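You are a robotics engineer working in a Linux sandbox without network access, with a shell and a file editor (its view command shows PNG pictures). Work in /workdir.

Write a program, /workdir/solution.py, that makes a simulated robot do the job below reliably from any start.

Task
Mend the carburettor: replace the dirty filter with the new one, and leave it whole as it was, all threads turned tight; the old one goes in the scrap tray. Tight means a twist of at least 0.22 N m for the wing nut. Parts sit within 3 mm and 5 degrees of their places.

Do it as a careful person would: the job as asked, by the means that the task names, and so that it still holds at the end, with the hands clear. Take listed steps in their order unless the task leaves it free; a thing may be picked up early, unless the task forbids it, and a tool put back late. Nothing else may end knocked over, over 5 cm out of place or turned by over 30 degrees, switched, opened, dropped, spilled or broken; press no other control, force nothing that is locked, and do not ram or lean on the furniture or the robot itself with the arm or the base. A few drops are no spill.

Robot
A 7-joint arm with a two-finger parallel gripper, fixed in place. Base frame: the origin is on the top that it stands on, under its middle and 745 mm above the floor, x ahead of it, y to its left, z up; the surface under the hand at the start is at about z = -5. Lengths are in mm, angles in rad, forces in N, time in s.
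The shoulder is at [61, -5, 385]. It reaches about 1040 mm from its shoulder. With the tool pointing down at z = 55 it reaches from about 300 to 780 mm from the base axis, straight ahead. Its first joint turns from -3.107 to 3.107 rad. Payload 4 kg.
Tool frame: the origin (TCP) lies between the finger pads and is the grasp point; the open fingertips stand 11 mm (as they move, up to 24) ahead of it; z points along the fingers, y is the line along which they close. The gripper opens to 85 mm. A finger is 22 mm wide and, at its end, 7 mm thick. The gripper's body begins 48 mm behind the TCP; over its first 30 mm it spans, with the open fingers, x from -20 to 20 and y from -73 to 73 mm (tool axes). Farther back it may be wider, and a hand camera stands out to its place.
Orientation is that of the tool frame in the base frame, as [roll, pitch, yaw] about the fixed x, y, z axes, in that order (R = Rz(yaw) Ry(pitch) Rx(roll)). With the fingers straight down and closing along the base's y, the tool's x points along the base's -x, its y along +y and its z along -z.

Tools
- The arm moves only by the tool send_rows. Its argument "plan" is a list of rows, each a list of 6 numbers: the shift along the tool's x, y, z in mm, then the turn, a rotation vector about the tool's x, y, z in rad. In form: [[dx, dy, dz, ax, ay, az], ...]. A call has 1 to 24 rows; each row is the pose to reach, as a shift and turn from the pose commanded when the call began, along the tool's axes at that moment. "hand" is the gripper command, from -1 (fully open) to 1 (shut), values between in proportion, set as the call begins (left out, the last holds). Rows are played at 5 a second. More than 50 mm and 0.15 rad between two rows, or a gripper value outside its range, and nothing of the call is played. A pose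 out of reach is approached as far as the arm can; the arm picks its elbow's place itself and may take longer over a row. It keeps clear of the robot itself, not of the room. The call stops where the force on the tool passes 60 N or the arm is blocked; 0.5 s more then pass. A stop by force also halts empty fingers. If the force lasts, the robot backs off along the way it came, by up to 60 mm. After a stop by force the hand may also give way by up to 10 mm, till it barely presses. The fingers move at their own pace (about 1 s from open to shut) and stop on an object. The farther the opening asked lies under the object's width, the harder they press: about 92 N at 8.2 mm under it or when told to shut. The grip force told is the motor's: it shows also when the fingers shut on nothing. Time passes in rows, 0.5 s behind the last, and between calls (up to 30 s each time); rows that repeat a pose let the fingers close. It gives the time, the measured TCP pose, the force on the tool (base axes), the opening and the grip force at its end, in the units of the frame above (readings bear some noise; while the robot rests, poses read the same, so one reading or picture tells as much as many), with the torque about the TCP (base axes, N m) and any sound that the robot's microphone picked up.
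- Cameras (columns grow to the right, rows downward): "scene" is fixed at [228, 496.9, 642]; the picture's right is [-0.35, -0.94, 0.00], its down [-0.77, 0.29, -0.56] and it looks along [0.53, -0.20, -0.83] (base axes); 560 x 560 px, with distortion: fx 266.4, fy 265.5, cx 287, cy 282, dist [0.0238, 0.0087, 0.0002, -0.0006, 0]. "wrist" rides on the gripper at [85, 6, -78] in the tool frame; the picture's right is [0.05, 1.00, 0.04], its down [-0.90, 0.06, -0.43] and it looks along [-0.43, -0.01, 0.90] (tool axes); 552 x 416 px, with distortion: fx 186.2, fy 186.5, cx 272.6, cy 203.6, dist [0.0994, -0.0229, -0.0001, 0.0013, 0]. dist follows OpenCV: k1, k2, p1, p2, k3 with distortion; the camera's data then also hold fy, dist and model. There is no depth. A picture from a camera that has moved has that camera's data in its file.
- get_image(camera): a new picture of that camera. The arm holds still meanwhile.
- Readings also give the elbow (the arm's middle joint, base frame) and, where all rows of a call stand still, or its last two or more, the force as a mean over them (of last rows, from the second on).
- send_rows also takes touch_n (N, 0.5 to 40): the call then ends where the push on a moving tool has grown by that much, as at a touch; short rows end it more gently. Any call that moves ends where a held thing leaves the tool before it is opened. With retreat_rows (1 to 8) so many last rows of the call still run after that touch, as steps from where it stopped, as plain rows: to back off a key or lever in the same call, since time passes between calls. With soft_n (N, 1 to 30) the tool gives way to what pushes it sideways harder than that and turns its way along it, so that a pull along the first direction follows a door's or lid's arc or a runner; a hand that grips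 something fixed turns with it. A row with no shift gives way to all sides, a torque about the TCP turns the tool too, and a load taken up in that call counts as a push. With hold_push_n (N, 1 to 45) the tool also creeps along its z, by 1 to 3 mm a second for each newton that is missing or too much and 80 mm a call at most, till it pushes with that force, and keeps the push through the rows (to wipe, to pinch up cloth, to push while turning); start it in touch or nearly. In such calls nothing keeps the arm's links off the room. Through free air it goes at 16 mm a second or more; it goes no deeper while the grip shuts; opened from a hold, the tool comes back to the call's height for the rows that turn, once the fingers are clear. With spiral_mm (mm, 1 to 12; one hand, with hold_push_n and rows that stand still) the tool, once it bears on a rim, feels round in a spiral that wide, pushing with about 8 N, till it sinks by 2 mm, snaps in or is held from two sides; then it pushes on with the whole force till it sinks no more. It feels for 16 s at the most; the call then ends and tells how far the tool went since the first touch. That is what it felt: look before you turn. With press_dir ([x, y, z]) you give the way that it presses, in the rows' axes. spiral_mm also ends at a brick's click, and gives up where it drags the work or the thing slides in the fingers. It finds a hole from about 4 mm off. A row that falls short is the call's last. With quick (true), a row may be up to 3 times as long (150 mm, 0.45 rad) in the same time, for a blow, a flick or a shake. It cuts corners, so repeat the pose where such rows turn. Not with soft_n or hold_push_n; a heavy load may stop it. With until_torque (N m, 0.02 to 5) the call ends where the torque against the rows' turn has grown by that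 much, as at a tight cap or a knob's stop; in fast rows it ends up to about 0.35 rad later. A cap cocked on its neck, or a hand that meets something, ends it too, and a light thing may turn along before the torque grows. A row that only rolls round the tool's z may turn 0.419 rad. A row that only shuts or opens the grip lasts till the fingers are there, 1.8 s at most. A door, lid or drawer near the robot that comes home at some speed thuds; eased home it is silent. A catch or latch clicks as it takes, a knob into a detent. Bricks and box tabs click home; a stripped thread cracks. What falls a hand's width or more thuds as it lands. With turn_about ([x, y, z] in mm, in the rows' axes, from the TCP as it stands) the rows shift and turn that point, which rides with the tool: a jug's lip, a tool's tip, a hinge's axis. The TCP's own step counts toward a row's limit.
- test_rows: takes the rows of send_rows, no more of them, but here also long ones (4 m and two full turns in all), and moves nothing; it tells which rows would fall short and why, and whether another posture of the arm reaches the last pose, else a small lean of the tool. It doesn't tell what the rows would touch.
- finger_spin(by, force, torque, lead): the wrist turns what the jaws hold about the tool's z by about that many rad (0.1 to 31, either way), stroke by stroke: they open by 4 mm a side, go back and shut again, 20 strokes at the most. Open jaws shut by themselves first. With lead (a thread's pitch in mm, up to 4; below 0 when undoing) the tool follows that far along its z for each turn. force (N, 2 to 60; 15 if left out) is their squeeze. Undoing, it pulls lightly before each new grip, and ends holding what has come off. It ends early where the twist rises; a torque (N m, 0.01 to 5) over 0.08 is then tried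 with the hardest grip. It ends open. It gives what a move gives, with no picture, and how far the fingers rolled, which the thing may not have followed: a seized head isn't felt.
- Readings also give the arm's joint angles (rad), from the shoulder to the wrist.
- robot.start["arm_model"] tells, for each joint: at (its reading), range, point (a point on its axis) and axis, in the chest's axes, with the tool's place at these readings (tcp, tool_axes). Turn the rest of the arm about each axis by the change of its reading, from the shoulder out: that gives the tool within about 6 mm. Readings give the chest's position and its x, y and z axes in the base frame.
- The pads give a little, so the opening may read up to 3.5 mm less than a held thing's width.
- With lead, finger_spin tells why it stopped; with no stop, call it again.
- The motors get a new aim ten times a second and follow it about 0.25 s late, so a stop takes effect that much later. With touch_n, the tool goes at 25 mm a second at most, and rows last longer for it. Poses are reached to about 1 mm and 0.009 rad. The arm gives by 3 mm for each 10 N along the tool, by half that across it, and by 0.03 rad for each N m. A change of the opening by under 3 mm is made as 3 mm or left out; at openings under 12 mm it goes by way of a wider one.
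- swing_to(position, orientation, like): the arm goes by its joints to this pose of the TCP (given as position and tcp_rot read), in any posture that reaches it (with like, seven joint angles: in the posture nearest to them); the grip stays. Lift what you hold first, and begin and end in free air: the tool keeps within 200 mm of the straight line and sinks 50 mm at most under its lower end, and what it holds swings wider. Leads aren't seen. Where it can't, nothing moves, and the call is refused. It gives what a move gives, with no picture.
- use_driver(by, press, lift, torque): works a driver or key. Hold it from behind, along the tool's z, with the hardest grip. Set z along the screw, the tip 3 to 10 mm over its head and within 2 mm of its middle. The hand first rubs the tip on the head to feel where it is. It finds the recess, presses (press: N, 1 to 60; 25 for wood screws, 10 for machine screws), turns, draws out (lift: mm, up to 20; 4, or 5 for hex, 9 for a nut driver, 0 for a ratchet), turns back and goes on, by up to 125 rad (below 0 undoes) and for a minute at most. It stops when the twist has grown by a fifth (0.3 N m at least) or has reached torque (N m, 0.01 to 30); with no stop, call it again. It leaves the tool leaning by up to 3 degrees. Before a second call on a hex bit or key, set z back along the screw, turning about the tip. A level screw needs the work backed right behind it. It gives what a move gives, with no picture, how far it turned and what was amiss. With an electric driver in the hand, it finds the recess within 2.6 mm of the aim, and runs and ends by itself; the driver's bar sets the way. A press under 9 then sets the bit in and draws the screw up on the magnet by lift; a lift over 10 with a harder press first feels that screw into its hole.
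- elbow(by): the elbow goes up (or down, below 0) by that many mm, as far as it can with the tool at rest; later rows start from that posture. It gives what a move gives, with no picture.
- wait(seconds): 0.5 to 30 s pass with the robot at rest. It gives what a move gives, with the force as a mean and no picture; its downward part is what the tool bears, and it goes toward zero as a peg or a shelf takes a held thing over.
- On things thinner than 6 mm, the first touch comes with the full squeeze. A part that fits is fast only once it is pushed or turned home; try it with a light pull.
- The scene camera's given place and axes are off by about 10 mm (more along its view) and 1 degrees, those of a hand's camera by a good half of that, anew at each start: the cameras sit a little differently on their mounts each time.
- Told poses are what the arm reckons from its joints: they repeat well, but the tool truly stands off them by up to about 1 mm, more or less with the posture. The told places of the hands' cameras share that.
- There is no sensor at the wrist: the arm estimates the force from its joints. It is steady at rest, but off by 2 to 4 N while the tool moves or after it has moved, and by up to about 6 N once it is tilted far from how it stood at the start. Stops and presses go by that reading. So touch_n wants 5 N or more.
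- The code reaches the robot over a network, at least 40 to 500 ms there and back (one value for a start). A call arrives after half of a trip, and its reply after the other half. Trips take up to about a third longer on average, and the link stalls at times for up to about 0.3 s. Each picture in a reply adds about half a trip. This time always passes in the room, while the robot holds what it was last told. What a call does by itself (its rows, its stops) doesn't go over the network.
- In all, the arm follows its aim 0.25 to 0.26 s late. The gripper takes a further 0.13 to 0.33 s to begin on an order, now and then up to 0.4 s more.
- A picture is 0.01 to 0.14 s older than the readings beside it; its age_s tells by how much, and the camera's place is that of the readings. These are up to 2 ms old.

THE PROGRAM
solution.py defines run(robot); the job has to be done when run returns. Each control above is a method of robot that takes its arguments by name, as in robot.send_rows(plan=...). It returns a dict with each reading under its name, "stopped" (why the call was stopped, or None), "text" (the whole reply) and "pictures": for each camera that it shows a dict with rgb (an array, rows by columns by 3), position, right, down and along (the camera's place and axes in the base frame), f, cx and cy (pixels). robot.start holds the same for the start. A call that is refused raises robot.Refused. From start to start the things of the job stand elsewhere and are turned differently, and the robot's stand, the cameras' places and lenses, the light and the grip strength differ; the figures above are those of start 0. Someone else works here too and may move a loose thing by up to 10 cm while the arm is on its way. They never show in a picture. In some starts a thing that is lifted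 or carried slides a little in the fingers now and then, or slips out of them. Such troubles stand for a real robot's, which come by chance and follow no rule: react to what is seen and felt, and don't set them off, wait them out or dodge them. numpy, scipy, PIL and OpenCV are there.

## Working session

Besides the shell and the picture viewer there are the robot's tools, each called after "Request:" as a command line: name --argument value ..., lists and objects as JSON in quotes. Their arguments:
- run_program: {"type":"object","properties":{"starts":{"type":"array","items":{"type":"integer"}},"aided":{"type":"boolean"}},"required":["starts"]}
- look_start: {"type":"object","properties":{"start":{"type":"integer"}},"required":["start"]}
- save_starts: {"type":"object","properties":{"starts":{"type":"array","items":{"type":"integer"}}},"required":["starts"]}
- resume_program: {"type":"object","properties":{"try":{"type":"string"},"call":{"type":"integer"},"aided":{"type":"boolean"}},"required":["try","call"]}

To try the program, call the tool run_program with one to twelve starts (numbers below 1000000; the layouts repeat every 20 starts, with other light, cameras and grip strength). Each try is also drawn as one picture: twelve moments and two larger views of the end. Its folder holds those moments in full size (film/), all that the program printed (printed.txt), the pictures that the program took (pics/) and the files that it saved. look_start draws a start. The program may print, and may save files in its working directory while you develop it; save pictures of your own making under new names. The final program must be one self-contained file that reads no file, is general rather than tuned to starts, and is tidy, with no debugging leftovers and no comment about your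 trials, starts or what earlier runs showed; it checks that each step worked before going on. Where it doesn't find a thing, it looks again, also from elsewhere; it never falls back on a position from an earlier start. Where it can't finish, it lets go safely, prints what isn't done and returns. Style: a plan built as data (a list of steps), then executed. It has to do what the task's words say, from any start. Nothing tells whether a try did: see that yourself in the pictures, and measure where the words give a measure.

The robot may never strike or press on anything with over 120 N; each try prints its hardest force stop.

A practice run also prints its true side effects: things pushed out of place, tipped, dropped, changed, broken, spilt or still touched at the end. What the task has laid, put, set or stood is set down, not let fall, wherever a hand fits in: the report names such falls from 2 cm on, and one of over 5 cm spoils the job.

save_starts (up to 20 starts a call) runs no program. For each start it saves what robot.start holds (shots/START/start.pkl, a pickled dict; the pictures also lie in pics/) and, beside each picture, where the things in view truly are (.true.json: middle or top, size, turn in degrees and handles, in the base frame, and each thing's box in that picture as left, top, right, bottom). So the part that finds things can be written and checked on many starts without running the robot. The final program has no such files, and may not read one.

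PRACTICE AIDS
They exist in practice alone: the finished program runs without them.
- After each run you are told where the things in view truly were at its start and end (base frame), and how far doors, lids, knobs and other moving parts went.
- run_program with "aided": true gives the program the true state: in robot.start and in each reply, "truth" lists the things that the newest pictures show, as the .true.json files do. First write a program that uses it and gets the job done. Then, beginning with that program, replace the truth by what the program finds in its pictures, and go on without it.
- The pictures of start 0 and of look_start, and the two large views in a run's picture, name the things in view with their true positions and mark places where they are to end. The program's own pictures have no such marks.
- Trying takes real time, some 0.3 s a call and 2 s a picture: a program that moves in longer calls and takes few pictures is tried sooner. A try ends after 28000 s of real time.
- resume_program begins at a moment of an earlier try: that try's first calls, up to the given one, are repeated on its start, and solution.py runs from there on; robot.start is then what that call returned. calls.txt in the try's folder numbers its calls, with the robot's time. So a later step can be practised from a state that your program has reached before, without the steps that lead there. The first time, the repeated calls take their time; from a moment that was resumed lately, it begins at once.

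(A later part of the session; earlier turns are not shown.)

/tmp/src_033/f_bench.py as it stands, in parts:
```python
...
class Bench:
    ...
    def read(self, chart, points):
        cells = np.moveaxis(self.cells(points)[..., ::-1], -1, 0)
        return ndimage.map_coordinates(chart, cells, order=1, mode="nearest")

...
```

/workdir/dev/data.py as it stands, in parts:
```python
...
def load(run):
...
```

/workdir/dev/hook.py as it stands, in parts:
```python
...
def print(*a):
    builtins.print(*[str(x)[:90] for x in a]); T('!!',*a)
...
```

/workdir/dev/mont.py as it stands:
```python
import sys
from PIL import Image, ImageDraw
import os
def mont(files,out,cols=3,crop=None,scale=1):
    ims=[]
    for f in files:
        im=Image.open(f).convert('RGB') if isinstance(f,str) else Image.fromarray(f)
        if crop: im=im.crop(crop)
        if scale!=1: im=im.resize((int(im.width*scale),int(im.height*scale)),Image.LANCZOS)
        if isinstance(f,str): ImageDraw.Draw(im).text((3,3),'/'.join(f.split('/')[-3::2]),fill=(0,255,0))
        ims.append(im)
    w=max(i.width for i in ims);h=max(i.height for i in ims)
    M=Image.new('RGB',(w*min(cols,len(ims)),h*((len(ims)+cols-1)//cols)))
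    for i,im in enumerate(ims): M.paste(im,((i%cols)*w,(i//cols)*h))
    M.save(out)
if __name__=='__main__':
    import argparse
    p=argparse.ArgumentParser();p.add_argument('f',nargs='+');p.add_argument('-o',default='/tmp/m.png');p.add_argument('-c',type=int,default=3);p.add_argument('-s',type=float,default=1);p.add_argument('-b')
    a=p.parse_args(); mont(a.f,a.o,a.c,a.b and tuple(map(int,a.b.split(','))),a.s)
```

Request:
run_program --starts '[120,121,122,123,124,125,126,127,128,129]'

```text
start 120: the program ran to its end; ended at 1092 s after 523 calls; force stops 0; side effects: none; picture: runs/033_start120/film.png
truly, at the start (base frame, mm): new filter middle [766.0, 82.0, 16.0], turned -100.0 degrees; air cleaner lid middle [580.0, 251.0, 116.0], turned 130.0 degrees; wing nut middle [617.0, 207.0, 122.0], turned 25.0 degrees; wing nut middle [542.0, 295.0, 122.0], turned 130.0 degrees; dirty filter middle [580.0, 251.0, 88.0], turned 130.0 degrees; scrap tray top [431.0, 445.0, -1.0], turned 113.0 degrees; carburettor leaflet middle [285.0, 111.0, 127.0], turned 128.0 degrees; scrap tray middle [431.0, 445.0, 10.0], turned 113.0 degrees
truly, at the end (base frame, mm): new filter middle [580.0, 251.0, 88.0], turned 130.0 degrees; air cleaner lid middle [580.0, 251.0, 116.0], turned 130.0 degrees; wing nut middle [617.0, 207.0, 122.0], turned 100.0 degrees; wing nut middle [542.0, 295.0, 122.0], turned 101.0 degrees; dirty filter middle [427.0, 442.0, 20.0], turned 113.0 degrees; scrap tray top [431.0, 445.0, -1.0], turned 113.0 degrees; carburettor leaflet middle [285.0, 111.0, 127.0], turned 128.0 degrees; scrap tray middle [431.0, 445.0, 10.0], turned 113.0 degrees
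truly, parts that move: blue kit box front wall turns from 90 (shut) to 0 (open) degrees: -0 at the start, -0 to -0 on the way, -0 at the end; blue kit box inner wall turns from 90 (shut) to 0 (open) degrees: -0 at the start, -0 to -0 on the way, -0 at the end; blue kit box left front ear turns from 90 (shut) to 0 (open) degrees: -0 at the start, -0 to -0 on the way, -0 at the end; blue kit box wall top turns from 90 (shut) to 0 (open) degrees: -0 at the start, -0 to -0 on the way, -0 at the end
The filter is replaced and both wing nuts are tight.

start 121: the program ran to its end; ended at 920 s after 457 calls; force stops 0; side effects: none; picture: runs/033_start121/film.png
truly, at the start (base frame, mm): new filter middle [526.0, -394.0, 15.0], turned -121.0 degrees; air cleaner lid middle [585.0, -231.0, 114.0], turned 92.0 degrees; wing nut middle [587.0, -288.0, 120.0], turned 92.0 degrees; wing nut middle [582.0, -174.0, 121.0], turned -126.0 degrees; dirty filter middle [585.0, -231.0, 86.0], turned 92.0 degrees; scrap tray top [576.0, 35.0, -2.0], turned 96.0 degrees; carburettor leaflet middle [273.0, -138.0, 127.0], turned 90.0 degrees; kit box leaflet middle [339.0, -621.0, 127.0], turned -88.0 degrees
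truly, at the end (base frame, mm): new filter middle [585.0, -231.0, 86.0], turned 92.0 degrees; air cleaner lid middle [585.0, -232.0, 114.0], turned 92.0 degrees; wing nut middle [587.0, -288.0, 120.0], turned -175.0 degrees; wing nut middle [582.0, -174.0, 120.0], turned 179.0 degrees; dirty filter middle [582.0, 43.0, 20.0], turned -84.0 degrees; scrap tray top [576.0, 35.0, -2.0], turned 96.0 degrees; carburettor leaflet middle [273.0, -138.0, 127.0], turned 90.0 degrees; scrap tray middle [576.0, 35.0, 10.0], turned 96.0 degrees
truly, parts that move: blue kit box left front ear turns from 90 (shut) to 0 (open) degrees: -0 at the start, -0 to -0 on the way, -0 at the end; blue kit box left side turns from 90 (shut) to 0 (open) degrees: 0 at the start, 0 to 0 on the way, 0 at the end; blue kit box left back ear turns from 90 (shut) to 0 (open) degrees: 0 at the start, 0 to 0 on the way, 0 at the end
The filter is replaced and both wing nuts are tight.

start 122: the program ran to its end; ended at 2978 s after 1272 calls; force stops 0; side effects: none; picture: runs/033_start122/film.png
truly, at the start (base frame, mm): new filter middle [767.0, 74.0, 13.0], turned 18.0 degrees; air cleaner lid middle [616.0, 224.0, 114.0], turned 132.0 degrees; wing nut middle [655.0, 180.0, 119.0], turned 132.0 degrees; wing nut middle [577.0, 268.0, 121.0], turned -129.0 degrees; dirty filter middle [616.0, 224.0, 85.0], turned 132.0 degrees; scrap tray top [469.0, 438.0, -5.0], turned 141.0 degrees; carburettor leaflet middle [298.0, 178.0, 124.0], turned 133.0 degrees; scrap tray middle [469.0, 438.0, 7.0], turned 141.0 degrees
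truly, at the end (base frame, mm): new filter middle [616.0, 224.0, 85.0], turned -48.0 degrees; air cleaner lid middle [616.0, 225.0, 114.0], turned 132.0 degrees; wing nut middle [655.0, 180.0, 119.0], turned 64.0 degrees; wing nut middle [577.0, 268.0, 119.0], turned -161.0 degrees; dirty filter middle [470.0, 439.0, 17.0], turned -39.0 degrees; scrap tray top [469.0, 438.0, -5.0], turned 141.0 degrees; carburettor leaflet middle [298.0, 178.0, 124.0], turned 133.0 degrees; scrap tray middle [469.0, 438.0, 7.0], turned 141.0 degrees
truly, parts that move: blue kit box left front ear turns from 90 (shut) to 0 (open) degrees: -0 at the start, -0 to -0 on the way, -0 at the end; blue kit box left side turns from 90 (shut) to 0 (open) degrees: 0 at the start, 0 to 0 on the way, 0 at the end
screw the left wing nut tight: the fingers miss the left wing nut
screw the left wing nut tight: stopped in row 6: the held thing left the tool; the commanded pose is now the measured one
screw the left wing nut tight: the fingers miss the left wing nut
screw the right wing nut tight: stopped in row 14: the held thing left the tool; the commanded pose is now the measured one
screw the right wing nut tight: the right wing nut is nowhere to be seen
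screw the right wing nut tight: the right wing nut is nowhere to be seen
screw the right wing nut tight: the right wing nut is nowhere to be seen
screw the right wing nut tight: the right wing nut is nowhere to be seen
screw the right wing nut tight: the right wing nut is nowhere to be seen
The filter is replaced and both wing nuts are tight.

start 123: the program ran to its end; ended at 1146 s after 516 calls; force stops 0; side effects: none; picture: runs/033_start123/film.png
truly, at the start (base frame, mm): new filter middle [585.0, -377.0, 13.0], turned -68.0 degrees; air cleaner lid middle [590.0, -204.0, 110.0], turned 96.0 degrees; wing nut middle [595.0, -260.0, 116.0], turned -111.0 degrees; wing nut middle [584.0, -148.0, 116.0], turned 96.0 degrees; dirty filter middle [590.0, -204.0, 82.0], turned 96.0 degrees; scrap tray top [560.0, 54.0, -4.0], turned 105.0 degrees; carburettor leaflet middle [264.0, -92.0, 125.0], turned 92.0 degrees; scrap tray middle [560.0, 54.0, 6.0], turned 105.0 degrees
truly, at the end (base frame, mm): new filter middle [590.0, -204.0, 82.0], turned 96.0 degrees; air cleaner lid middle [590.0, -203.0, 110.0], turned 96.0 degrees; wing nut middle [595.0, -260.0, 116.0], turned 33.0 degrees; wing nut middle [584.0, -148.0, 116.0], turned -133.0 degrees; dirty filter middle [563.0, 53.0, 17.0], turned -75.0 degrees; scrap tray top [560.0, 54.0, -4.0], turned 105.0 degrees; carburettor leaflet middle [264.0, -92.0, 125.0], turned 92.0 degrees; scrap tray middle [560.0, 54.0, 6.0], turned 105.0 degrees
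truly, parts that move: blue kit box left front ear turns from 90 (shut) to 0 (open) degrees: -0 at the start, -0 to -0 on the way, -0 at the end; blue kit box left side turns from 90 (shut) to 0 (open) degrees: 0 at the start, 0 to 0 on the way, 0 at the end
The filter is replaced and both wing nuts are tight.

start 124: the program ran to its end; ended at 1094 s after 516 calls; force stops 0; side effects: none; picture: runs/033_start124/film.png
truly, at the start (base frame, mm): new filter middle [663.0, -485.0, 12.0], turned 125.0 degrees; air cleaner lid middle [627.0, -281.0, 111.0], turned 86.0 degrees; wing nut middle [623.0, -339.0, 117.0], turned -171.0 degrees; wing nut middle [632.0, -224.0, 118.0], turned 52.0 degrees; dirty filter middle [627.0, -281.0, 83.0], turned 86.0 degrees; scrap tray top [642.0, -17.0, -6.0], turned 87.0 degrees; carburettor leaflet middle [375.0, -142.0, 123.0], turned 97.0 degrees
truly, at the end (base frame, mm): new filter middle [628.0, -282.0, 83.0], turned -94.0 degrees; air cleaner lid middle [628.0, -281.0, 111.0], turned 86.0 degrees; wing nut middle [623.0, -339.0, 117.0], turned -121.0 degrees; wing nut middle [632.0, -224.0, 117.0], turned -141.0 degrees; dirty filter middle [644.0, -18.0, 16.0], turned -93.0 degrees; scrap tray top [642.0, -17.0, -6.0], turned 87.0 degrees; carburettor leaflet middle [375.0, -142.0, 123.0], turned 97.0 degrees; scrap tray middle [642.0, -17.0, 6.0], turned 87.0 degrees
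truly, parts that move: blue kit box left front ear turns from 90 (shut) to 0 (open) degrees: -0 at the start, -0 to -0 on the way, -0 at the end; blue kit box inner wall turns from 90 (shut) to 0 (open) degrees: -0 at the start, -0 to -0 on the way, -0 at the end; blue kit box wall top turns from 90 (shut) to 0 (open) degrees: -0 at the start, -0 to -0 on the way, -0 at the end; blue kit box front wall turns from 90 (shut) to 0 (open) degrees: -0 at the start, -0 to -0 on the way, -0 at the end; blue kit box left side turns from 90 (shut) to 0 (open) degrees: 0 at the start, 0 to 0 on the way, 0 at the end
The filter is replaced and both wing nuts are tight.

start 125: the program ran to its end; ended at 1057 s after 495 calls; force stops 0; side effects: none; picture: runs/033_start125/film.png
truly, at the start (base frame, mm): new filter middle [616.0, -438.0, 17.0], turned -16.0 degrees; air cleaner lid middle [570.0, -283.0, 120.0], turned 89.0 degrees; wing nut middle [568.0, -342.0, 127.0], turned 179.0 degrees; wing nut middle [571.0, -223.0, 126.0], turned 89.0 degrees; dirty filter middle [570.0, -283.0, 90.0], turned 89.0 degrees; scrap tray top [583.0, -17.0, -2.0], turned 80.0 degrees; carburettor leaflet middle [347.0, -190.0, 127.0], turned 80.0 degrees; scrap tray middle [583.0, -17.0, 10.0], turned 80.0 degrees
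truly, at the end (base frame, mm): new filter middle [569.0, -282.0, 90.0], turned 88.0 degrees; air cleaner lid middle [569.0, -282.0, 120.0], turned 89.0 degrees; wing nut middle [568.0, -342.0, 126.0], turned 151.0 degrees; wing nut middle [571.0, -223.0, 126.0], turned -178.0 degrees; dirty filter middle [584.0, -17.0, 21.0], turned 80.0 degrees; scrap tray top [583.0, -17.0, -2.0], turned 80.0 degrees; carburettor leaflet middle [347.0, -190.0, 127.0], turned 80.0 degrees; scrap tray middle [583.0, -17.0, 10.0], turned 80.0 degrees
truly, parts that move: blue kit box left front ear turns from 90 (shut) to 0 (open) degrees: -0 at the start, -0 to -0 on the way, -0 at the end; blue kit box left side turns from 90 (shut) to 0 (open) degrees: 0 at the start, 0 to 0 on the way, 0 at the end
The filter is replaced and both wing nuts are tight.

start 126: the program ran to its end; ended at 968 s after 454 calls; force stops 0; side effects: none; picture: runs/033_start126/film.png
truly, at the start (base frame, mm): new filter middle [159.0, -776.0, 20.0], turned -53.0 degrees; air cleaner lid middle [272.0, -634.0, 124.0], turned 44.0 degrees; wing nut middle [228.0, -676.0, 130.0], turned 44.0 degrees; wing nut middle [315.0, -593.0, 131.0], turned 79.0 degrees; dirty filter middle [272.0, -634.0, 94.0], turned 44.0 degrees; scrap tray top [464.0, -497.0, 2.0], turned 56.0 degrees; carburettor leaflet middle [210.0, -395.0, 131.0], turned 35.0 degrees; scrap tray middle [464.0, -497.0, 13.0], turned 56.0 degrees
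truly, at the end (base frame, mm): new filter middle [272.0, -634.0, 94.0], turned -136.0 degrees; air cleaner lid middle [272.0, -634.0, 124.0], turned 44.0 degrees; wing nut middle [228.0, -676.0, 130.0], turned 34.0 degrees; wing nut middle [315.0, -593.0, 130.0], turned 18.0 degrees; dirty filter middle [470.0, -501.0, 24.0], turned -124.0 degrees; scrap tray top [464.0, -497.0, 2.0], turned 56.0 degrees; carburettor leaflet middle [210.0, -395.0, 131.0], turned 35.0 degrees; scrap tray middle [464.0, -497.0, 13.0], turned 56.0 degrees
truly, parts that move: blue kit box inner wall turns from 90 (shut) to 0 (open) degrees: -0 at the start, -0 to -0 on the way, -0 at the end; blue kit box wall top turns from 90 (shut) to 0 (open) degrees: -0 at the start, -0 to -0 on the way, -0 at the end; blue kit box left front ear turns from 90 (shut) to 0 (open) degrees: -0 at the start, -0 to -0 on the way, -0 at the end; blue kit box front wall turns from 90 (shut) to 0 (open) degrees: -0 at the start, -0 to -0 on the way, -0 at the end; blue kit box right front ear turns from 90 (shut) to 0 (open) degrees: -0 at the start, -0 to -0 on the way, -0 at the end
The filter is replaced and both wing nuts are tight.

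start 127: the program ran to its end; ended at 1071 s after 514 calls; force stops 0; side effects: none; picture: runs/033_start127/film.png
truly, at the start (base frame, mm): new filter middle [569.0, -423.0, 13.0], turned -44.0 degrees; air cleaner lid middle [568.0, -175.0, 112.0], turned 95.0 degrees; wing nut middle [573.0, -232.0, 117.0], turned 95.0 degrees; wing nut middle [562.0, -118.0, 117.0], turned 95.0 degrees; dirty filter middle [568.0, -175.0, 83.0], turned 95.0 degrees; scrap tray top [560.0, 59.0, -5.0], turned 91.0 degrees; scrap tray middle [560.0, 59.0, 7.0], turned 91.0 degrees; carburettor leaflet middle [276.0, -73.0, 124.0], turned 108.0 degrees
truly, at the end (base frame, mm): new filter middle [568.0, -175.0, 83.0], turned 95.0 degrees; air cleaner lid middle [568.0, -175.0, 112.0], turned 95.0 degrees; wing nut middle [573.0, -232.0, 117.0], turned -163.0 degrees; wing nut middle [562.0, -118.0, 117.0], turned -154.0 degrees; dirty filter middle [566.0, 54.0, 17.0], turned -89.0 degrees; scrap tray top [560.0, 59.0, -5.0], turned 91.0 degrees; carburettor leaflet middle [276.0, -73.0, 124.0], turned 108.0 degrees; scrap tray middle [560.0, 59.0, 7.0], turned 91.0 degrees
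truly, parts that move: blue kit box left side turns from 90 (shut) to 0 (open) degrees: 0 at the start, 0 to 0 on the way, 0 at the end; blue kit box left front ear turns from 90 (shut) to 0 (open) degrees: -0 at the start, -0 to -0 on the way, -0 at the end; blue kit box left back ear turns from 90 (shut) to 0 (open) degrees: 0 at the start, 0 to 0 on the way, 0 at the end; blue kit box left lid wing turns from 90 (shut) to 0 (open) degrees: 0 at the start, 0 to 0 on the way, 0 at the end
The filter is replaced and both wing nuts are tight.

start 128: the program ran to its end; ended at 2512 s after 1047 calls; force stops 0; side effects: none; picture: runs/033_start128/film.png
truly, at the start (base frame, mm): new filter middle [702.0, -229.0, 21.0], turned -155.0 degrees; air cleaner lid middle [621.0, -86.0, 122.0], turned 95.0 degrees; wing nut middle [616.0, -27.0, 128.0], turned 6.0 degrees; dirty filter middle [621.0, -86.0, 93.0], turned 95.0 degrees; scrap tray top [611.0, 149.0, 4.0], turned 99.0 degrees; kit box leaflet middle [395.0, -487.0, 132.0], turned -85.0 degrees; blue kit box left front ear middle [247.0, -361.0, 1.0], turned to -0.0 degrees (shut 90.0, open 0.0); carburettor leaflet middle [310.0, -43.0, 132.0], turned 97.0 degrees; hub bearing middle [166.0, -204.0, 11.0], turned -116.0 degrees; blue kit box inner wall middle [149.0, -285.0, 1.0], turned to 0.0 degrees (shut 90.0, open 0.0); blue kit box wall top middle [144.0, -312.0, 1.0], turned to -0.0 degrees (shut 90.0, open 0.0); blue kit box left side middle [224.0, -466.0, 1.0], turned to 0.0 degrees (shut 90.0, open 0.0); blue kit box front wall middle [138.0, -339.0, 1.0], turned to -0.0 degrees (shut 90.0, open 0.0)
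truly, at the end (base frame, mm): new filter middle [702.0, -229.0, 21.0], turned -155.0 degrees; air cleaner lid middle [621.0, -86.0, 122.0], turned 95.0 degrees; wing nut middle [476.0, 46.0, 8.0], turned 51.0 degrees; dirty filter middle [621.0, -86.0, 93.0], turned 95.0 degrees; scrap tray top [611.0, 149.0, 4.0], turned 99.0 degrees; carburettor leaflet middle [310.0, -43.0, 132.0], turned 97.0 degrees; scrap tray middle [611.0, 149.0, 15.0], turned 99.0 degrees; dust cap middle [145.0, -123.0, 10.0], turned -47.0 degrees
truly, parts that move: blue kit box left front ear turns from 90 (shut) to 0 (open) degrees: -0 at the start, -0 to -0 on the way, -0 at the end; blue kit box inner wall turns from 90 (shut) to 0 (open) degrees: 0 at the start, 0 to 0 on the way, 0 at the end; blue kit box wall top turns from 90 (shut) to 0 (open) degrees: -0 at the start, -0 to -0 on the way, -0 at the end; blue kit box left side turns from 90 (shut) to 0 (open) degrees: 0 at the start, 0 to 0 on the way, 0 at the end; blue kit box front wall turns from 90 (shut) to 0 (open) degrees: -0 at the start, -0 to -0 on the way, -0 at the end; blue kit box left back ear turns from 90 (shut) to 0 (open) degrees: 0 at the start, 0 to 0 on the way, 0 at the end
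take off the right wing nut: stopped in row 16: the held thing left the tool; the commanded pose is now the measured one
take off the right wing nut: the right wing nut is nowhere to be seen
take off the right wing nut: the right wing nut is nowhere to be seen
take off the right wing nut: the right wing nut is nowhere to be seen
take off the right wing nut: the right wing nut is nowhere to be seen
take off the right wing nut: the right wing nut is nowhere to be seen
take off the right wing nut: the right wing nut is nowhere to be seen
take off the right wing nut: the right wing nut is nowhere to be seen
take off the right wing nut: the right wing nut is nowhere to be seen
take off the right wing nut: the right wing nut is nowhere to be seen
take off the right wing nut: the right wing nut is nowhere to be seen
take off the right wing nut: the right wing nut is nowhere to be seen
Not done: take off the right wing nut; take off the lid; put the dirty filter in the scrap tray; fit the new filter; put the lid back; screw the left wing nut tight; screw the right wing nut tight; see that the dirty filter is still in the tray; stand clear.

start 129: the program ran to its end; ended at 1266 s after 537 calls; force stops 0; side effects: none; picture: runs/033_start129/film.png
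truly, at the start (base frame, mm): new filter middle [588.0, -425.0, 15.0], turned 102.0 degrees; air cleaner lid middle [571.0, -178.0, 116.0], turned 93.0 degrees; wing nut middle [573.0, -236.0, 123.0], turned 174.0 degrees; wing nut middle [568.0, -120.0, 121.0], turned -148.0 degrees; dirty filter middle [571.0, -178.0, 87.0], turned 92.0 degrees; scrap tray top [559.0, 60.0, -3.0], turned 101.0 degrees; scrap tray middle [559.0, 60.0, 9.0], turned 101.0 degrees; carburettor leaflet middle [290.0, -108.0, 125.0], turned 95.0 degrees
truly, at the end (base frame, mm): new filter middle [571.0, -178.0, 87.0], turned -88.0 degrees; air cleaner lid middle [570.0, -179.0, 116.0], turned 92.0 degrees; wing nut middle [573.0, -236.0, 121.0], turned 177.0 degrees; wing nut middle [568.0, -120.0, 121.0], turned -176.0 degrees; dirty filter middle [562.0, 61.0, 19.0], turned -79.0 degrees; scrap tray top [559.0, 60.0, -3.0], turned 101.0 degrees; carburettor leaflet middle [290.0, -108.0, 125.0], turned 95.0 degrees; scrap tray middle [559.0, 60.0, 9.0], turned 101.0 degrees
truly, parts that move: blue kit box left front ear turns from 90 (shut) to 0 (open) degrees: -0 at the start, -0 to -0 on the way, -0 at the end; blue kit box left side turns from 90 (shut) to 0 (open) degrees: 0 at the start, 0 to 0 on the way, 0 at the end
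The filter is replaced and both wing nuts are tight.
```

View /workdir/runs/033_start128/film.png

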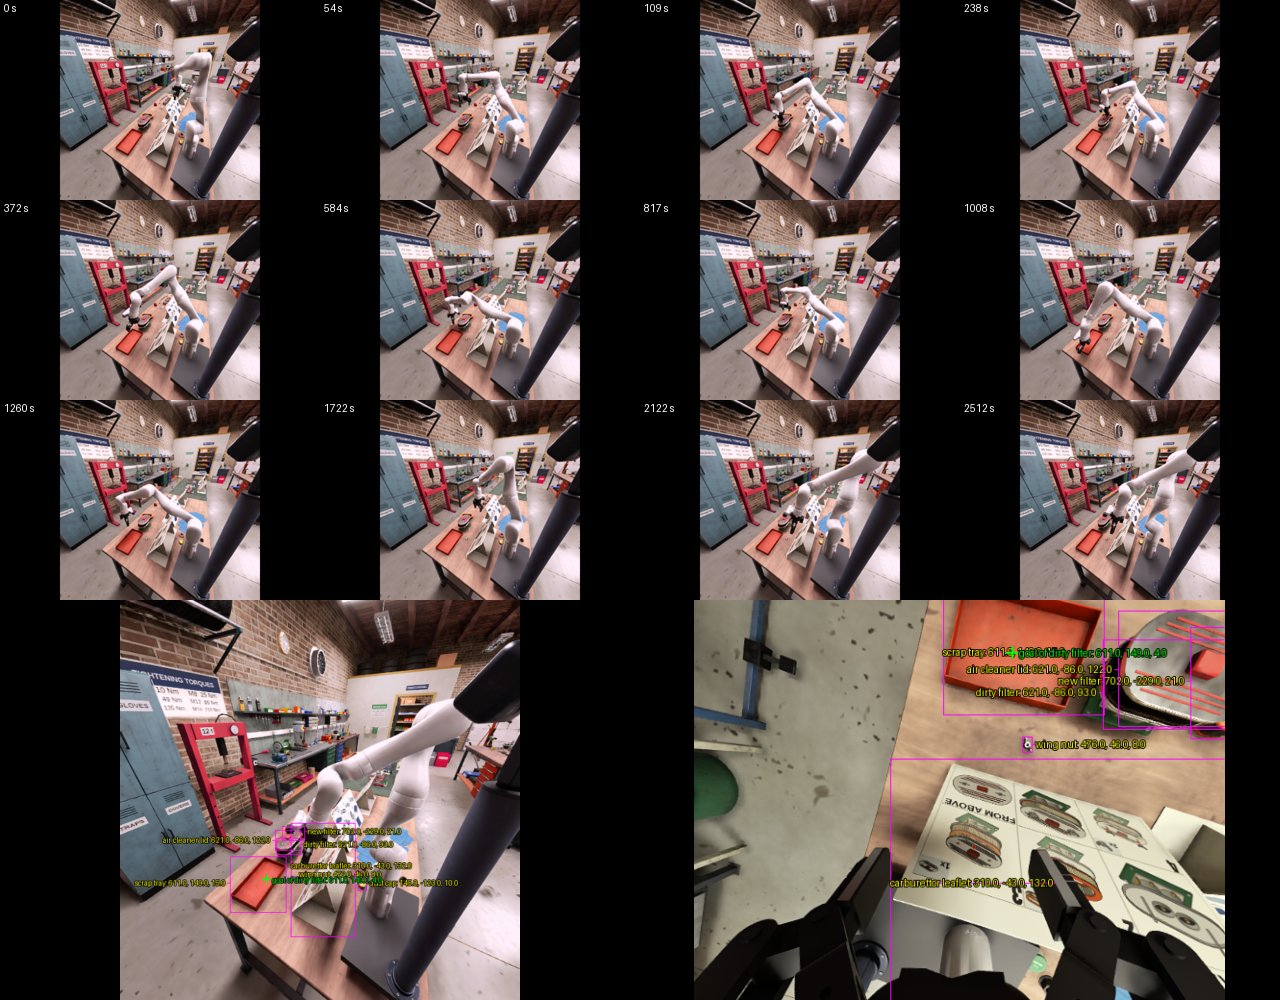

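```bash
cd /workdir && ls runs/033_start128 runs/033_start128/film; ls runs/033_start128/pics | wc -l; grep -n "left the tool" -B12 -A25 runs/033_start128/calls.txt | cut -c1-200 | head -80; cat dev/sheet.py; cat dev/pics.py
```

```text
runs/033_start128:
calls.txt
film
film.png
pics
printed.txt
solution.py

runs/033_start128/film:
00_0s.png
01_54s.png
02_109s.png
03_238s.png
04_372s.png
05_584s.png
06_817s.png
07_1008s.png
08_1260s.png
09_1722s.png
10_2122s.png
11_2512s.png
616
import sys,glob,cv2,numpy as np
ims=[]; A=sys.argv[1:]
for run,a,b in zip(A[::3],A[1::3],A[2::3]):
    fs=sorted(glob.glob(f'/workdir/runs/{run}/pics/*wrist.png')); print(run,len(fs))
    for i in range(int(a),min(int(b),len(fs))):
        im=cv2.resize(cv2.imread(fs[i]),None,fx=.5,fy=.5,interpolation=cv2.INTER_AREA); cv2.putText(im,f'{run[-3:]} {i}',(3,15),0,.5,(0,255,0),2); ims.append(im)
while len(ims)%6: ims.append(ims[0]*0)
cv2.imwrite('/tmp/m.png',np.vstack([np.hstack(ims[k:k+6]) for k in range(0,len(ims),6)]))
import sys; sys.path.insert(0,'/workdir/dev')
from data import *
ims=[]
for a in sys.argv[1:]:
    if '_' in a: vs=load('/workdir/runs/'+a)
    else:
        im=u8(vs[int(a)].rgb).copy(); cv2.putText(im,a,(5,20),0,0.7,(0,255,0),2); ims.append(im)
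mont(ims,'/tmp/m.png',3)
```

```bash
cd /workdir && head -5 runs/033_start128/calls.txt; sed -n 150,215p runs/033_start128/calls.txt | cut -c1-140; ls runs/033_start128/pics | head -80 | tr '\n' ' '; python3 dev/sheet.py 033_start128 18 48
```

```text
1 1.1 s send_rows
2 5.6 s send_rows
3 5.9 s get_image
4 10.0 s send_rows
5 10.3 s get_image
150 352.8 s send_rows
151 353.1 s get_image
152 355.4 s send_rows
153 358.1 s send_rows
154 358.4 s get_image
155 364.6 s send_rows
156 364.8 s get_image
157 367.7 s send_rows
158 371.9 s send_rows
159 372.1 s get_image
160 379.1 s send_rows
161 379.4 s get_image
162 381.5 s send_rows
163 384.1 s send_rows
164 384.3 s get_image
165 389.4 s send_rows
166 389.7 s get_image
167 391.8 s send_rows
168 393.6 s send_rows
169 395.1 s send_rows
170 395.4 s get_image
171 399.2 s send_rows
172 402.2 s send_rows
173 402.5 s get_image
174 409.1 s send_rows
175 410.3 s send_rows
176 413.9 s send_rows
177 414.1 s get_image
178 416.4 s send_rows
179 418.8 s send_rows
180 419.9 s send_rows
181 420.2 s get_image
182 422.7 s send_rows
183 422.9 s get_image
184 425.9 s send_rows
185 429.7 s send_rows
186 434.9 s send_rows
187 435.1 s get_image
188 439.0 s send_rows
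189 442.6 s send_rows
190 442.8 s get_image
191 449.8 s send_rows
192 450.1 s get_image
193 456.0 s send_rows
194 457.1 s send_rows
195 458.7 s send_rows
196 458.9 s get_image
197 461.8 s send_rows
198 466.7 s send_rows
199 467.0 s get_image
200 470.1 s send_rows
201 473.4 s send_rows
202 473.7 s get_image
203 480.5 s send_rows
204 480.7 s get_image
205 483.1 s send_rows
206 483.4 s get_image
207 485.6 s send_rows
208 485.8 s get_image
209 488.2 s send_rows
210 489.3 s send_rows
211 489.6 s get_image
212 492.7 s send_rows
213 495.1 s send_rows
214 495.3 s get_image
215 502.6 s send_rows
000_scene.json 000_scene.png 000_wrist.json 000_wrist.png 004_wrist.json 004_wrist.png 006_wrist.json 006_wrist.png 009_wrist.json 009_wrist.png 011_wrist.json 011_wrist.png 024_wrist.json 024_wrist.png 027_wrist.json 027_wrist.png 029_wrist.json 029_wrist.png 032_wrist.json 032_wrist.png 034_wrist.json 034_wrist.png 038_wrist.json 038_wrist.png 042_wrist.json 042_wrist.png 044_wrist.json 044_wrist.png 047_wrist.json 047_wrist.png 049_wrist.json 049_wrist.png 052_wrist.json 052_wrist.png 055_wrist.json 055_wrist.png 057_wrist.json 057_wrist.png 060_wrist.json 060_wrist.png 1003_wrist.json 1003_wrist.png 1005_wrist.json 1005_wrist.png 1007_wrist.json 1007_wrist.png 1010_wrist.json 1010_wrist.png 1014_wrist.json 1014_wrist.png 1018_wrist.json 1018_wrist.png 1020_wrist.json 1020_wrist.png 1022_wrist.json 1022_wrist.png 1026_wrist.json 1026_wrist.png 1030_wrist.json 1030_wrist.png 1032_wrist.json 1032_wrist.png 1035_wrist.json 1035_wrist.png 1039_wrist.json 1039_wrist.png 1043_wrist.json 1043_wrist.png 1046_wrist.json 1046_wrist.png 1049_wrist.json 1049_wrist.png 1051_wrist.json 1051_wrist.png 1055_wrist.json 1055_wrist.png 1058_wrist.json 1058_wrist.png 1061_wrist.json 1061_wrist.png 033_start128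 307
```

View /tmp/m.png

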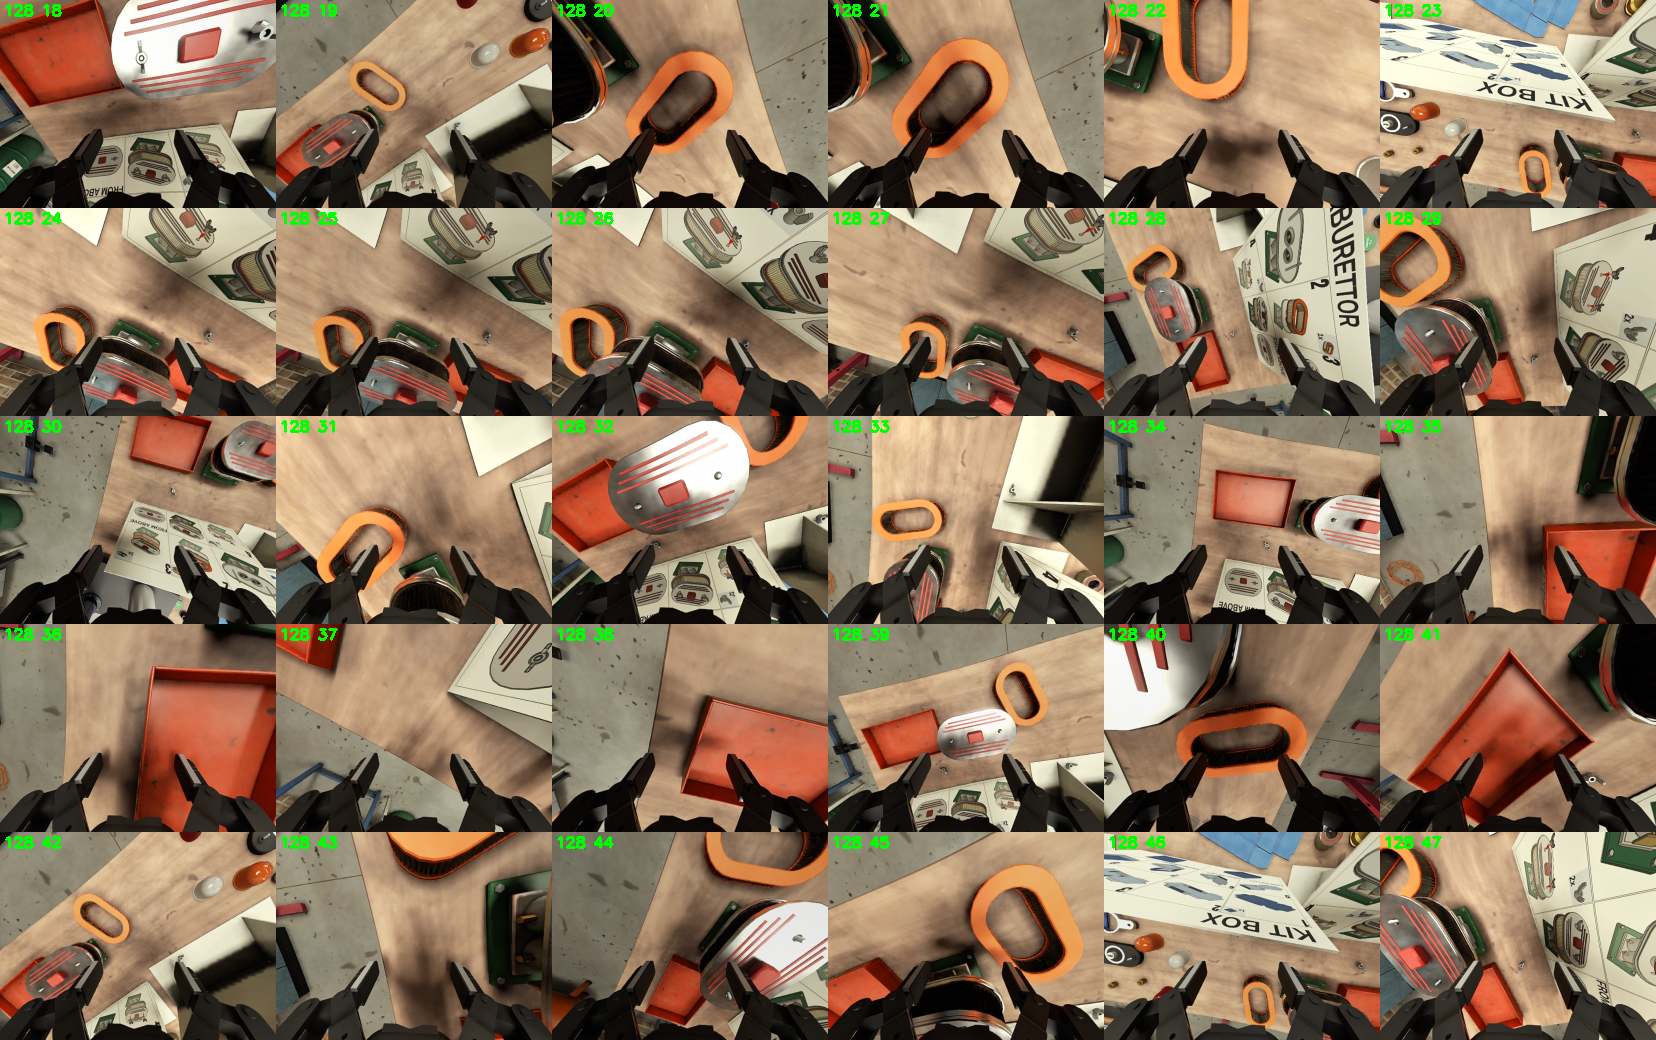

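```bash
cd /workdir && python3 - <<'E'
import glob,cv2,numpy as np,json
fs=sorted(glob.glob('runs/033_start128/pics/*wrist.png'))
print(fs[19],fs[33])
ims=[cv2.resize(cv2.imread(fs[i]),None,fx=1.6,fy=1.6,interpolation=cv2.INTER_CUBIC) for i in (19,33)]
cv2.imwrite('/tmp/m.png',np.hstack(ims))
print(open(fs[33][:-3]+'json').read())
E
sed -i 's#fs=sorted(glob.glob(f./workdir/runs/{run}/pics/\*wrist.png.))#fs=sorted(glob.glob(f"/workdir/runs/{run}/pics/*wrist.png"),key=lambda f:int(f.split("/")[-1].split("_")[0]))#' dev/sheet.py; cat dev/sheet.py | head -5; cat dev/data.py; cat dev/hook.py; ls dev
```

```text
runs/033_start128/pics/1003_wrist.png runs/033_start128/pics/1046_wrist.png
{"position": [554.9, -322.3, 296.8], "right": [-0.9607, -0.275, -0.0384], "down": [-0.2773, 0.9426, 0.1864], "along": [-0.015, 0.1897, -0.9817], "f": 196.6, "cx": 274.5, "cy": 212.6, "fy": 196.3, "dist": [0.1, -0.0241, -0.0002, 0.0006, 0], "model": "radial", "age_s": 0.117}
import sys,glob,cv2,numpy as np
ims=[]; A=sys.argv[1:]
for run,a,b in zip(A[::3],A[1::3],A[2::3]):
    fs=sorted(glob.glob(f"/workdir/runs/{run}/pics/*wrist.png"),key=lambda f:int(f.split("/")[-1].split("_")[0])); print(run,len(fs))
    for i in range(int(a),min(int(b),len(fs))):
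import sys,glob,pickle,numpy as np,types,os
sys.path.insert(0,'/workdir/dev')
from mont import mont
np.set_printoptions(precision=2,suppress=True,linewidth=200)
S=types.ModuleType('S'); sys.modules['S']=S
for f in sorted(glob.glob('/workdir/src/*.py')): exec(compile(open(f).read(),f,'exec'),S.__dict__)
globals().update({k:v for k,v in S.__dict__.items() if not k.startswith('__')})
def load(run):
    out=[]
    with open(f'{run}/log.pkl','rb') as f:
        while True:
            try: e=pickle.load(f)
            except EOFError: break
            out+= e if isinstance(e,list) else [e]
    vs=[]
    for e in out:
        tag,o,st=e[:3]
        if 'wrist' not in o['pictures']: continue
        v=View(o['pictures']['wrist'],Pose(np.array(st['position'],float),Rotation.from_euler('xyz',st['tcp_rot']).as_matrix()),st['width'],e[3] if len(e)>3 else np.zeros(6))
        v.tag=tag; v.truth=o.get('truth',[]); v.st=st; vs.append(v)
    return vs
def tr(vs,name):
    if not isinstance(vs,list): vs=[vs]
    best=[]
    for v in vs:
        t=[t for t in v.truth if t['name']==name and 'centre' in t]
        if len(t)>len(best): best=t
    return best
def u8(x): return np.clip(x,0,255).astype(np.uint8)
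SURV=sorted(glob.glob('/workdir/runs/01[01]_start*'),key=lambda s:int(s.split('start')[-1]))
def true_lid(vs):
    t=tr(vs,'air cleaner lid')[0]; s=t['size'][0]/190
    return flat([t['centre'][0],t['centre'][1],(t['centre'][2]+sum(t['foot_top_z']))/3-3.3*s],np.radians(t['yaw']),s)

CAL=pickle.load(open('/workdir/dev/cal.pkl','rb')) if os.path.exists('/workdir/dev/cal.pkl') else {}
def cal(r):
    vs=load(r); L,m=CAL[r]
    for v in vs: v.camera=v.mounted(m)
    if (L.p[:2]-[60,0])@L.rot[:2,1]<0: L=L.turned(UP*PI)
    return vs,L,L.p[2]-LID_HEIGHT*L.scale
def job_at(run,k=-1):
    fs=sorted(glob.glob(f'/workdir/runs/{run}/job_*.pkl'),key=lambda s:int(s.split('_')[-1][:-4]))
    return pickle.load(open(fs[k],'rb'))
def draw(im,v,pts,col,z=1):
    for u in v.pixels(pts).reshape(-1,2): cv2.circle(im,tuple(int(round((c+.5)*z-.5)) for c in u),1,col,-1)
def chart_image(j,vs):
    B=j.scene.bench; P=B.points
    acc=np.zeros(P.shape); W=np.zeros(P.shape[:2])+1e-30
    for v in [v for v in vs if 'survey_bench' in v.tag]:
        w=v.shows(P)*np.exp(-length((P-v.camera.p)[...,:2])/15); acc+=v.sample(P)*w[...,None]; W+=w
    im=cv2.resize(u8(acc/W[...,None]),None,fx=2,fy=2)
    for m,c in ((B.room[0]>0,(0,255,0)),(B.space[7]==0,(255,255,0)),(B.space[16]==0,(255,0,255))):
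        cv2.drawContours(im,cv2.findContours(cv2.resize(m.astype(np.uint8),None,fx=2,fy=2),cv2.RETR_LIST,1)[0],-1,c,1)
    for t in j.scene.things:
        m=t.outside(P)<0
        cv2.drawContours(im,cv2.findContours(cv2.resize(m.astype(np.uint8),None,fx=2,fy=2),cv2.RETR_LIST,1)[0],-1,(0,0,255),1)
    return im[::-1].copy()


# ---- dev logging
import builtins, pickle, traceback, sys
np.set_printoptions(precision=1, suppress=True, linewidth=220)
def T(*a):
    with open('trace.txt','a') as f: builtins.print(*a,file=f)
def print(*a):
    builtins.print(*[str(x)[:90] for x in a]); T('!!',*a)
def P(p): return 'None' if p is None else '%s y%.1f t%.1f'%(p.p,np.degrees(p.yaw),np.degrees(p.tilt))
class Spy:
    def __init__(s,r): s.r=r; s.start=r.start; s.Refused=r.Refused; s.last=r.start; s.n=0; s.k=0; s.truth=[]; s.arm=None
    def __getattr__(s,name):
        def call(**kw):
            o=getattr(s.r,name)(**kw); s.n+=1
            fr=[f.name for f in traceback.extract_stack() if f.name not in ('call','play','follow','glide','w','<listcomp>')]
            tag='/'.join(fr[-3:])
            if name=='get_image':
                s.truth=o.get('truth',[])
                st={k:v for k,v in s.last.items() if k not in('pictures','truth')}
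                with open('log.pkl','ab') as f: pickle.dump((tag,o,st,s.arm.mount.copy()),f)
                T('   c%d PIC %d'%(s.n,s.k),tag); s.k+=1
            else:
                s.last=o
                extra=[l[:70] for l in o['text'].split('\n') if not l.startswith(('chest','elbow','time','position','tcp_rot','ft_force','moment','width','grip_force','joint','mean force','stops so'))]
                p=Pose(np.array(o['position']),Rotation.from_euler('xyz',o['tcp_rot']).as_matrix())
                T('   c%d'%s.n,tag,'t',o['time'],P(p),'F',o['ft_force'],'Mz',o['moment'][2],'w',o['width'],'g',o['grip_force'],'q7 %.2f el %d'%(o['joint angles'][6],o['elbow'][2]),*extra)
            return o
        return call
SPY=None
def _truth(part,p):
    nm={'lid':'air cleaner lid'}.get(part.name,'wing nut' if 'nut' in part.name else part.name)
    c=[t for t in SPY.truth if t['name']==nm and 'centre' in t]
    if not c: return ''
    t=min(c,key=lambda t:length(np.array(t['centre'])-p.p)); return 'TRUE %s y%s t%s z%s'%(t['centre'],t['yaw'],t['tilt'],t['foot_top_z'])
def _wrapm(cls,name):
    f=cls.__dict__[name]
    def w(self,view,guess,*a,**k):
        if cls is Nut and name=="track": view()
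        r=f(self,view,guess,*a,**k); T(' *',name,self.name,P(r),'d',None if r is None else r.p-guess.p,_truth(self,r or guess)); return r
    setattr(cls,name,w)
for c in (Lid,Filter,Nut):
    for n in ('measure','track'):
        if n in c.__dict__: _wrapm(c,n)
def _wrapf(name):
    f=globals()[name]
    def w(*a,**k):
        r=f(*a,**k); T('     ',name,'%.2f'%r[0]); return r
    globals()[name]=w
for n in ('find_bore','fit_ring'): _wrapf(n)
_mn=match_nuts
def match_nuts(*a):
    r=_mn(*a); T('      match_nuts',{0:'False',3:'True',4:'Prop',6:'Inv'}[round(2*a[3])],a[4],'%.2f'%r[0][0],P(r[0][1])); return r
_pu=Job.pick_up
def w(self,part,grip):
    T(' * pick_up',part.name,'rough',grip.rough,'cost %.1f'%grip.cost,'tool',P(part.pose.carry(grip.tool))); return _pu(self,part,grip)
Job.pick_up=w
_lower=Job.lower
def w(self,goal,*a,**k):
    T(' * lower',self.load.name,'goal',P(goal),'tool z %.1f'%tool_for(goal,self.held).p[2]); return _lower(self,goal,*a,**k)
Job.lower=w
_attempt=attempt
def attempt(job,name,*a):
    SPY.arm=job.arm; T('=====',name,'call',SPY.n)
    try:
        r=job.arm.robot; job.arm.robot=None
        import types; m=types.ModuleType('S'); m.__dict__.update(globals()); sys.modules['S']=m
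        for v in list(globals().values()):
            if isinstance(v,type) and v.__module__==Job.__module__ and v is not Job: v.__module__='S'
        Job.__module__='S'
        with open('job_%d.pkl'%SPY.n,'wb') as f: pickle.dump(job,f)
    except Exception as e: T('pickle',e)
    job.arm.robot=r
    ok=_attempt(job,name,*a)
    if 'measure' in name or 'find the wing' in name: T(' * seat',P(job.seat),'s %.3f'%job.seat.scale,job.arm.mount[:3],job.arm.mount[3:]*1000)
    return ok
_run=run
def run(robot):
    global SPY
    SPY=Spy(robot)
    try: _run(SPY)
    except Exception: T(traceback.format_exc()); raise
build.sh
cal.pkl
calib.py
data.py
e.sh
e1.py
e2.py
e3.py
e4.py
e5.py
e6.py
e7.py
e8.py
e9.py
ed.py
hook.py
lib0.py
lib1.py
mont.py
n1.py
n2.py
nutset.py
pics.py
quiet.py
r1.py
r2.py
resume.py
ringset.py
s.sh
sheet.py
slideset.py
t.sh
x1.py
x2.py
x3.py
x4.py
```

View /tmp/m.png

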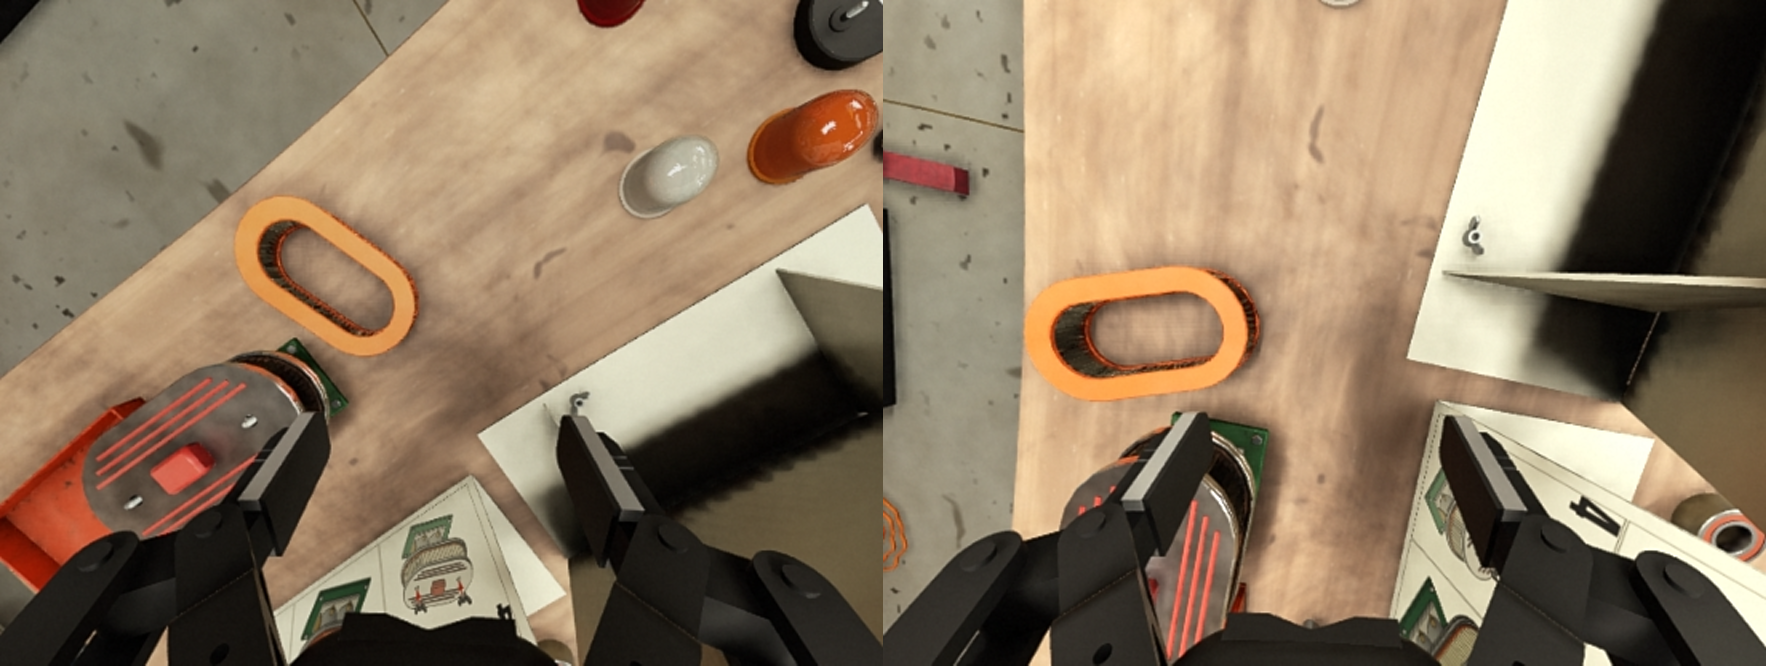

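```bash
cd /workdir && python3 dev/sheet.py 033_start128 10 40 && python3 - <<'E'
import glob,json
fs=sorted(glob.glob('runs/033_start128/pics/*wrist.json'),key=lambda f:int(f.split("/")[-1].split("_")[0]))
for i,f in enumerate(fs[:34]): print(i,f[-14:],json.load(open(f))['position'])
E
sed -n 100,135p runs/033_start128/calls.txt | tr '\n' ';'
```

```text
033_start128 307
0 000_wrist.json [230.7, -308.3, 488.5]
1 004_wrist.json [435.2, -474.5, 444.1]
2 006_wrist.json [633.2, -145.1, 339.1]
3 009_wrist.json [626.5, -45.4, 339.4]
4 011_wrist.json [669.9, -94.1, 309.1]
5 024_wrist.json [670.8, -155.1, 257.9]
6 027_wrist.json [600.8, -132.5, 263.0]
7 029_wrist.json [610.7, -88.3, 268.4]
8 032_wrist.json [661.8, -13.5, 257.6]
9 034_wrist.json [597.6, -41.3, 263.5]
10 038_wrist.json [598.9, 161.6, 423.0]
11 042_wrist.json [681.2, -82.3, 422.4]
12 044_wrist.json [642.6, -337.3, 421.6]
13 047_wrist.json [422.9, -356.2, 422.6]
14 049_wrist.json [402.4, -107.7, 422.1]
15 052_wrist.json [380.4, 143.1, 421.9]
16 055_wrist.json [615.6, -29.4, 251.7]
17 057_wrist.json [626.5, -146.7, 251.6]
18 060_wrist.json [615.7, -29.6, 250.9]
19 122_wrist.json [472.6, 45.1, 156.7]
20 126_wrist.json [627.1, -145.0, 251.6]
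21 182_wrist.json [546.0, -313.4, 156.7]
22 186_wrist.json [618.1, -138.1, 256.4]
23 189_wrist.json [555.1, -323.5, 296.9]
24 191_wrist.json [481.6, -93.4, 232.2]
25 195_wrist.json [600.2, 162.2, 346.9]
26 197_wrist.json [686.5, 59.5, 132.0]
27 200_wrist.json [713.6, 14.3, 164.3]
28 202_wrist.json [519.5, 256.9, 132.2]
29 207_wrist.json [655.6, 276.8, 131.0]
30 210_wrist.json [680.9, -82.8, 346.8]
31 215_wrist.json [632.0, -257.4, 127.6]
32 219_wrist.json [673.8, -165.1, 156.7]
33 221_wrist.json [753.7, -201.0, 152.9]
100 223.1 s get_image;101 225.7 s send_rows;102 226.9 s send_rows;103 230.6 s send_rows;104 233.4 s send_rows;105 238.3 s send_rows;106 239.8 s send_rows;107 243.0 s send_rows;108 247.2 s send_rows;109 249.2 s send_rows;110 252.3 s send_rows;111 256.5 s send_rows;112 258.5 s send_rows;113 261.7 s send_rows;114 265.9 s send_rows;115 267.5 s send_rows;116 268.6 s send_rows;117 270.2 s send_rows;118 273.4 s send_rows;119 277.7 s send_rows;120 279.2 s send_rows;121 280.4 s send_rows;122 281.9 s send_rows;123 285.1 s send_rows;124 289.4 s send_rows;125 291.1 s send_rows;126 293.0 s send_rows;127 295.3 s send_rows;128 298.4 s send_rows;129 302.6 s send_rows;130 304.3 s send_rows;131 305.4 s send_rows;132 307.0 s send_rows;133 310.1 s send_rows;134 314.4 s send_rows;135 316.1 s send_rows;
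```

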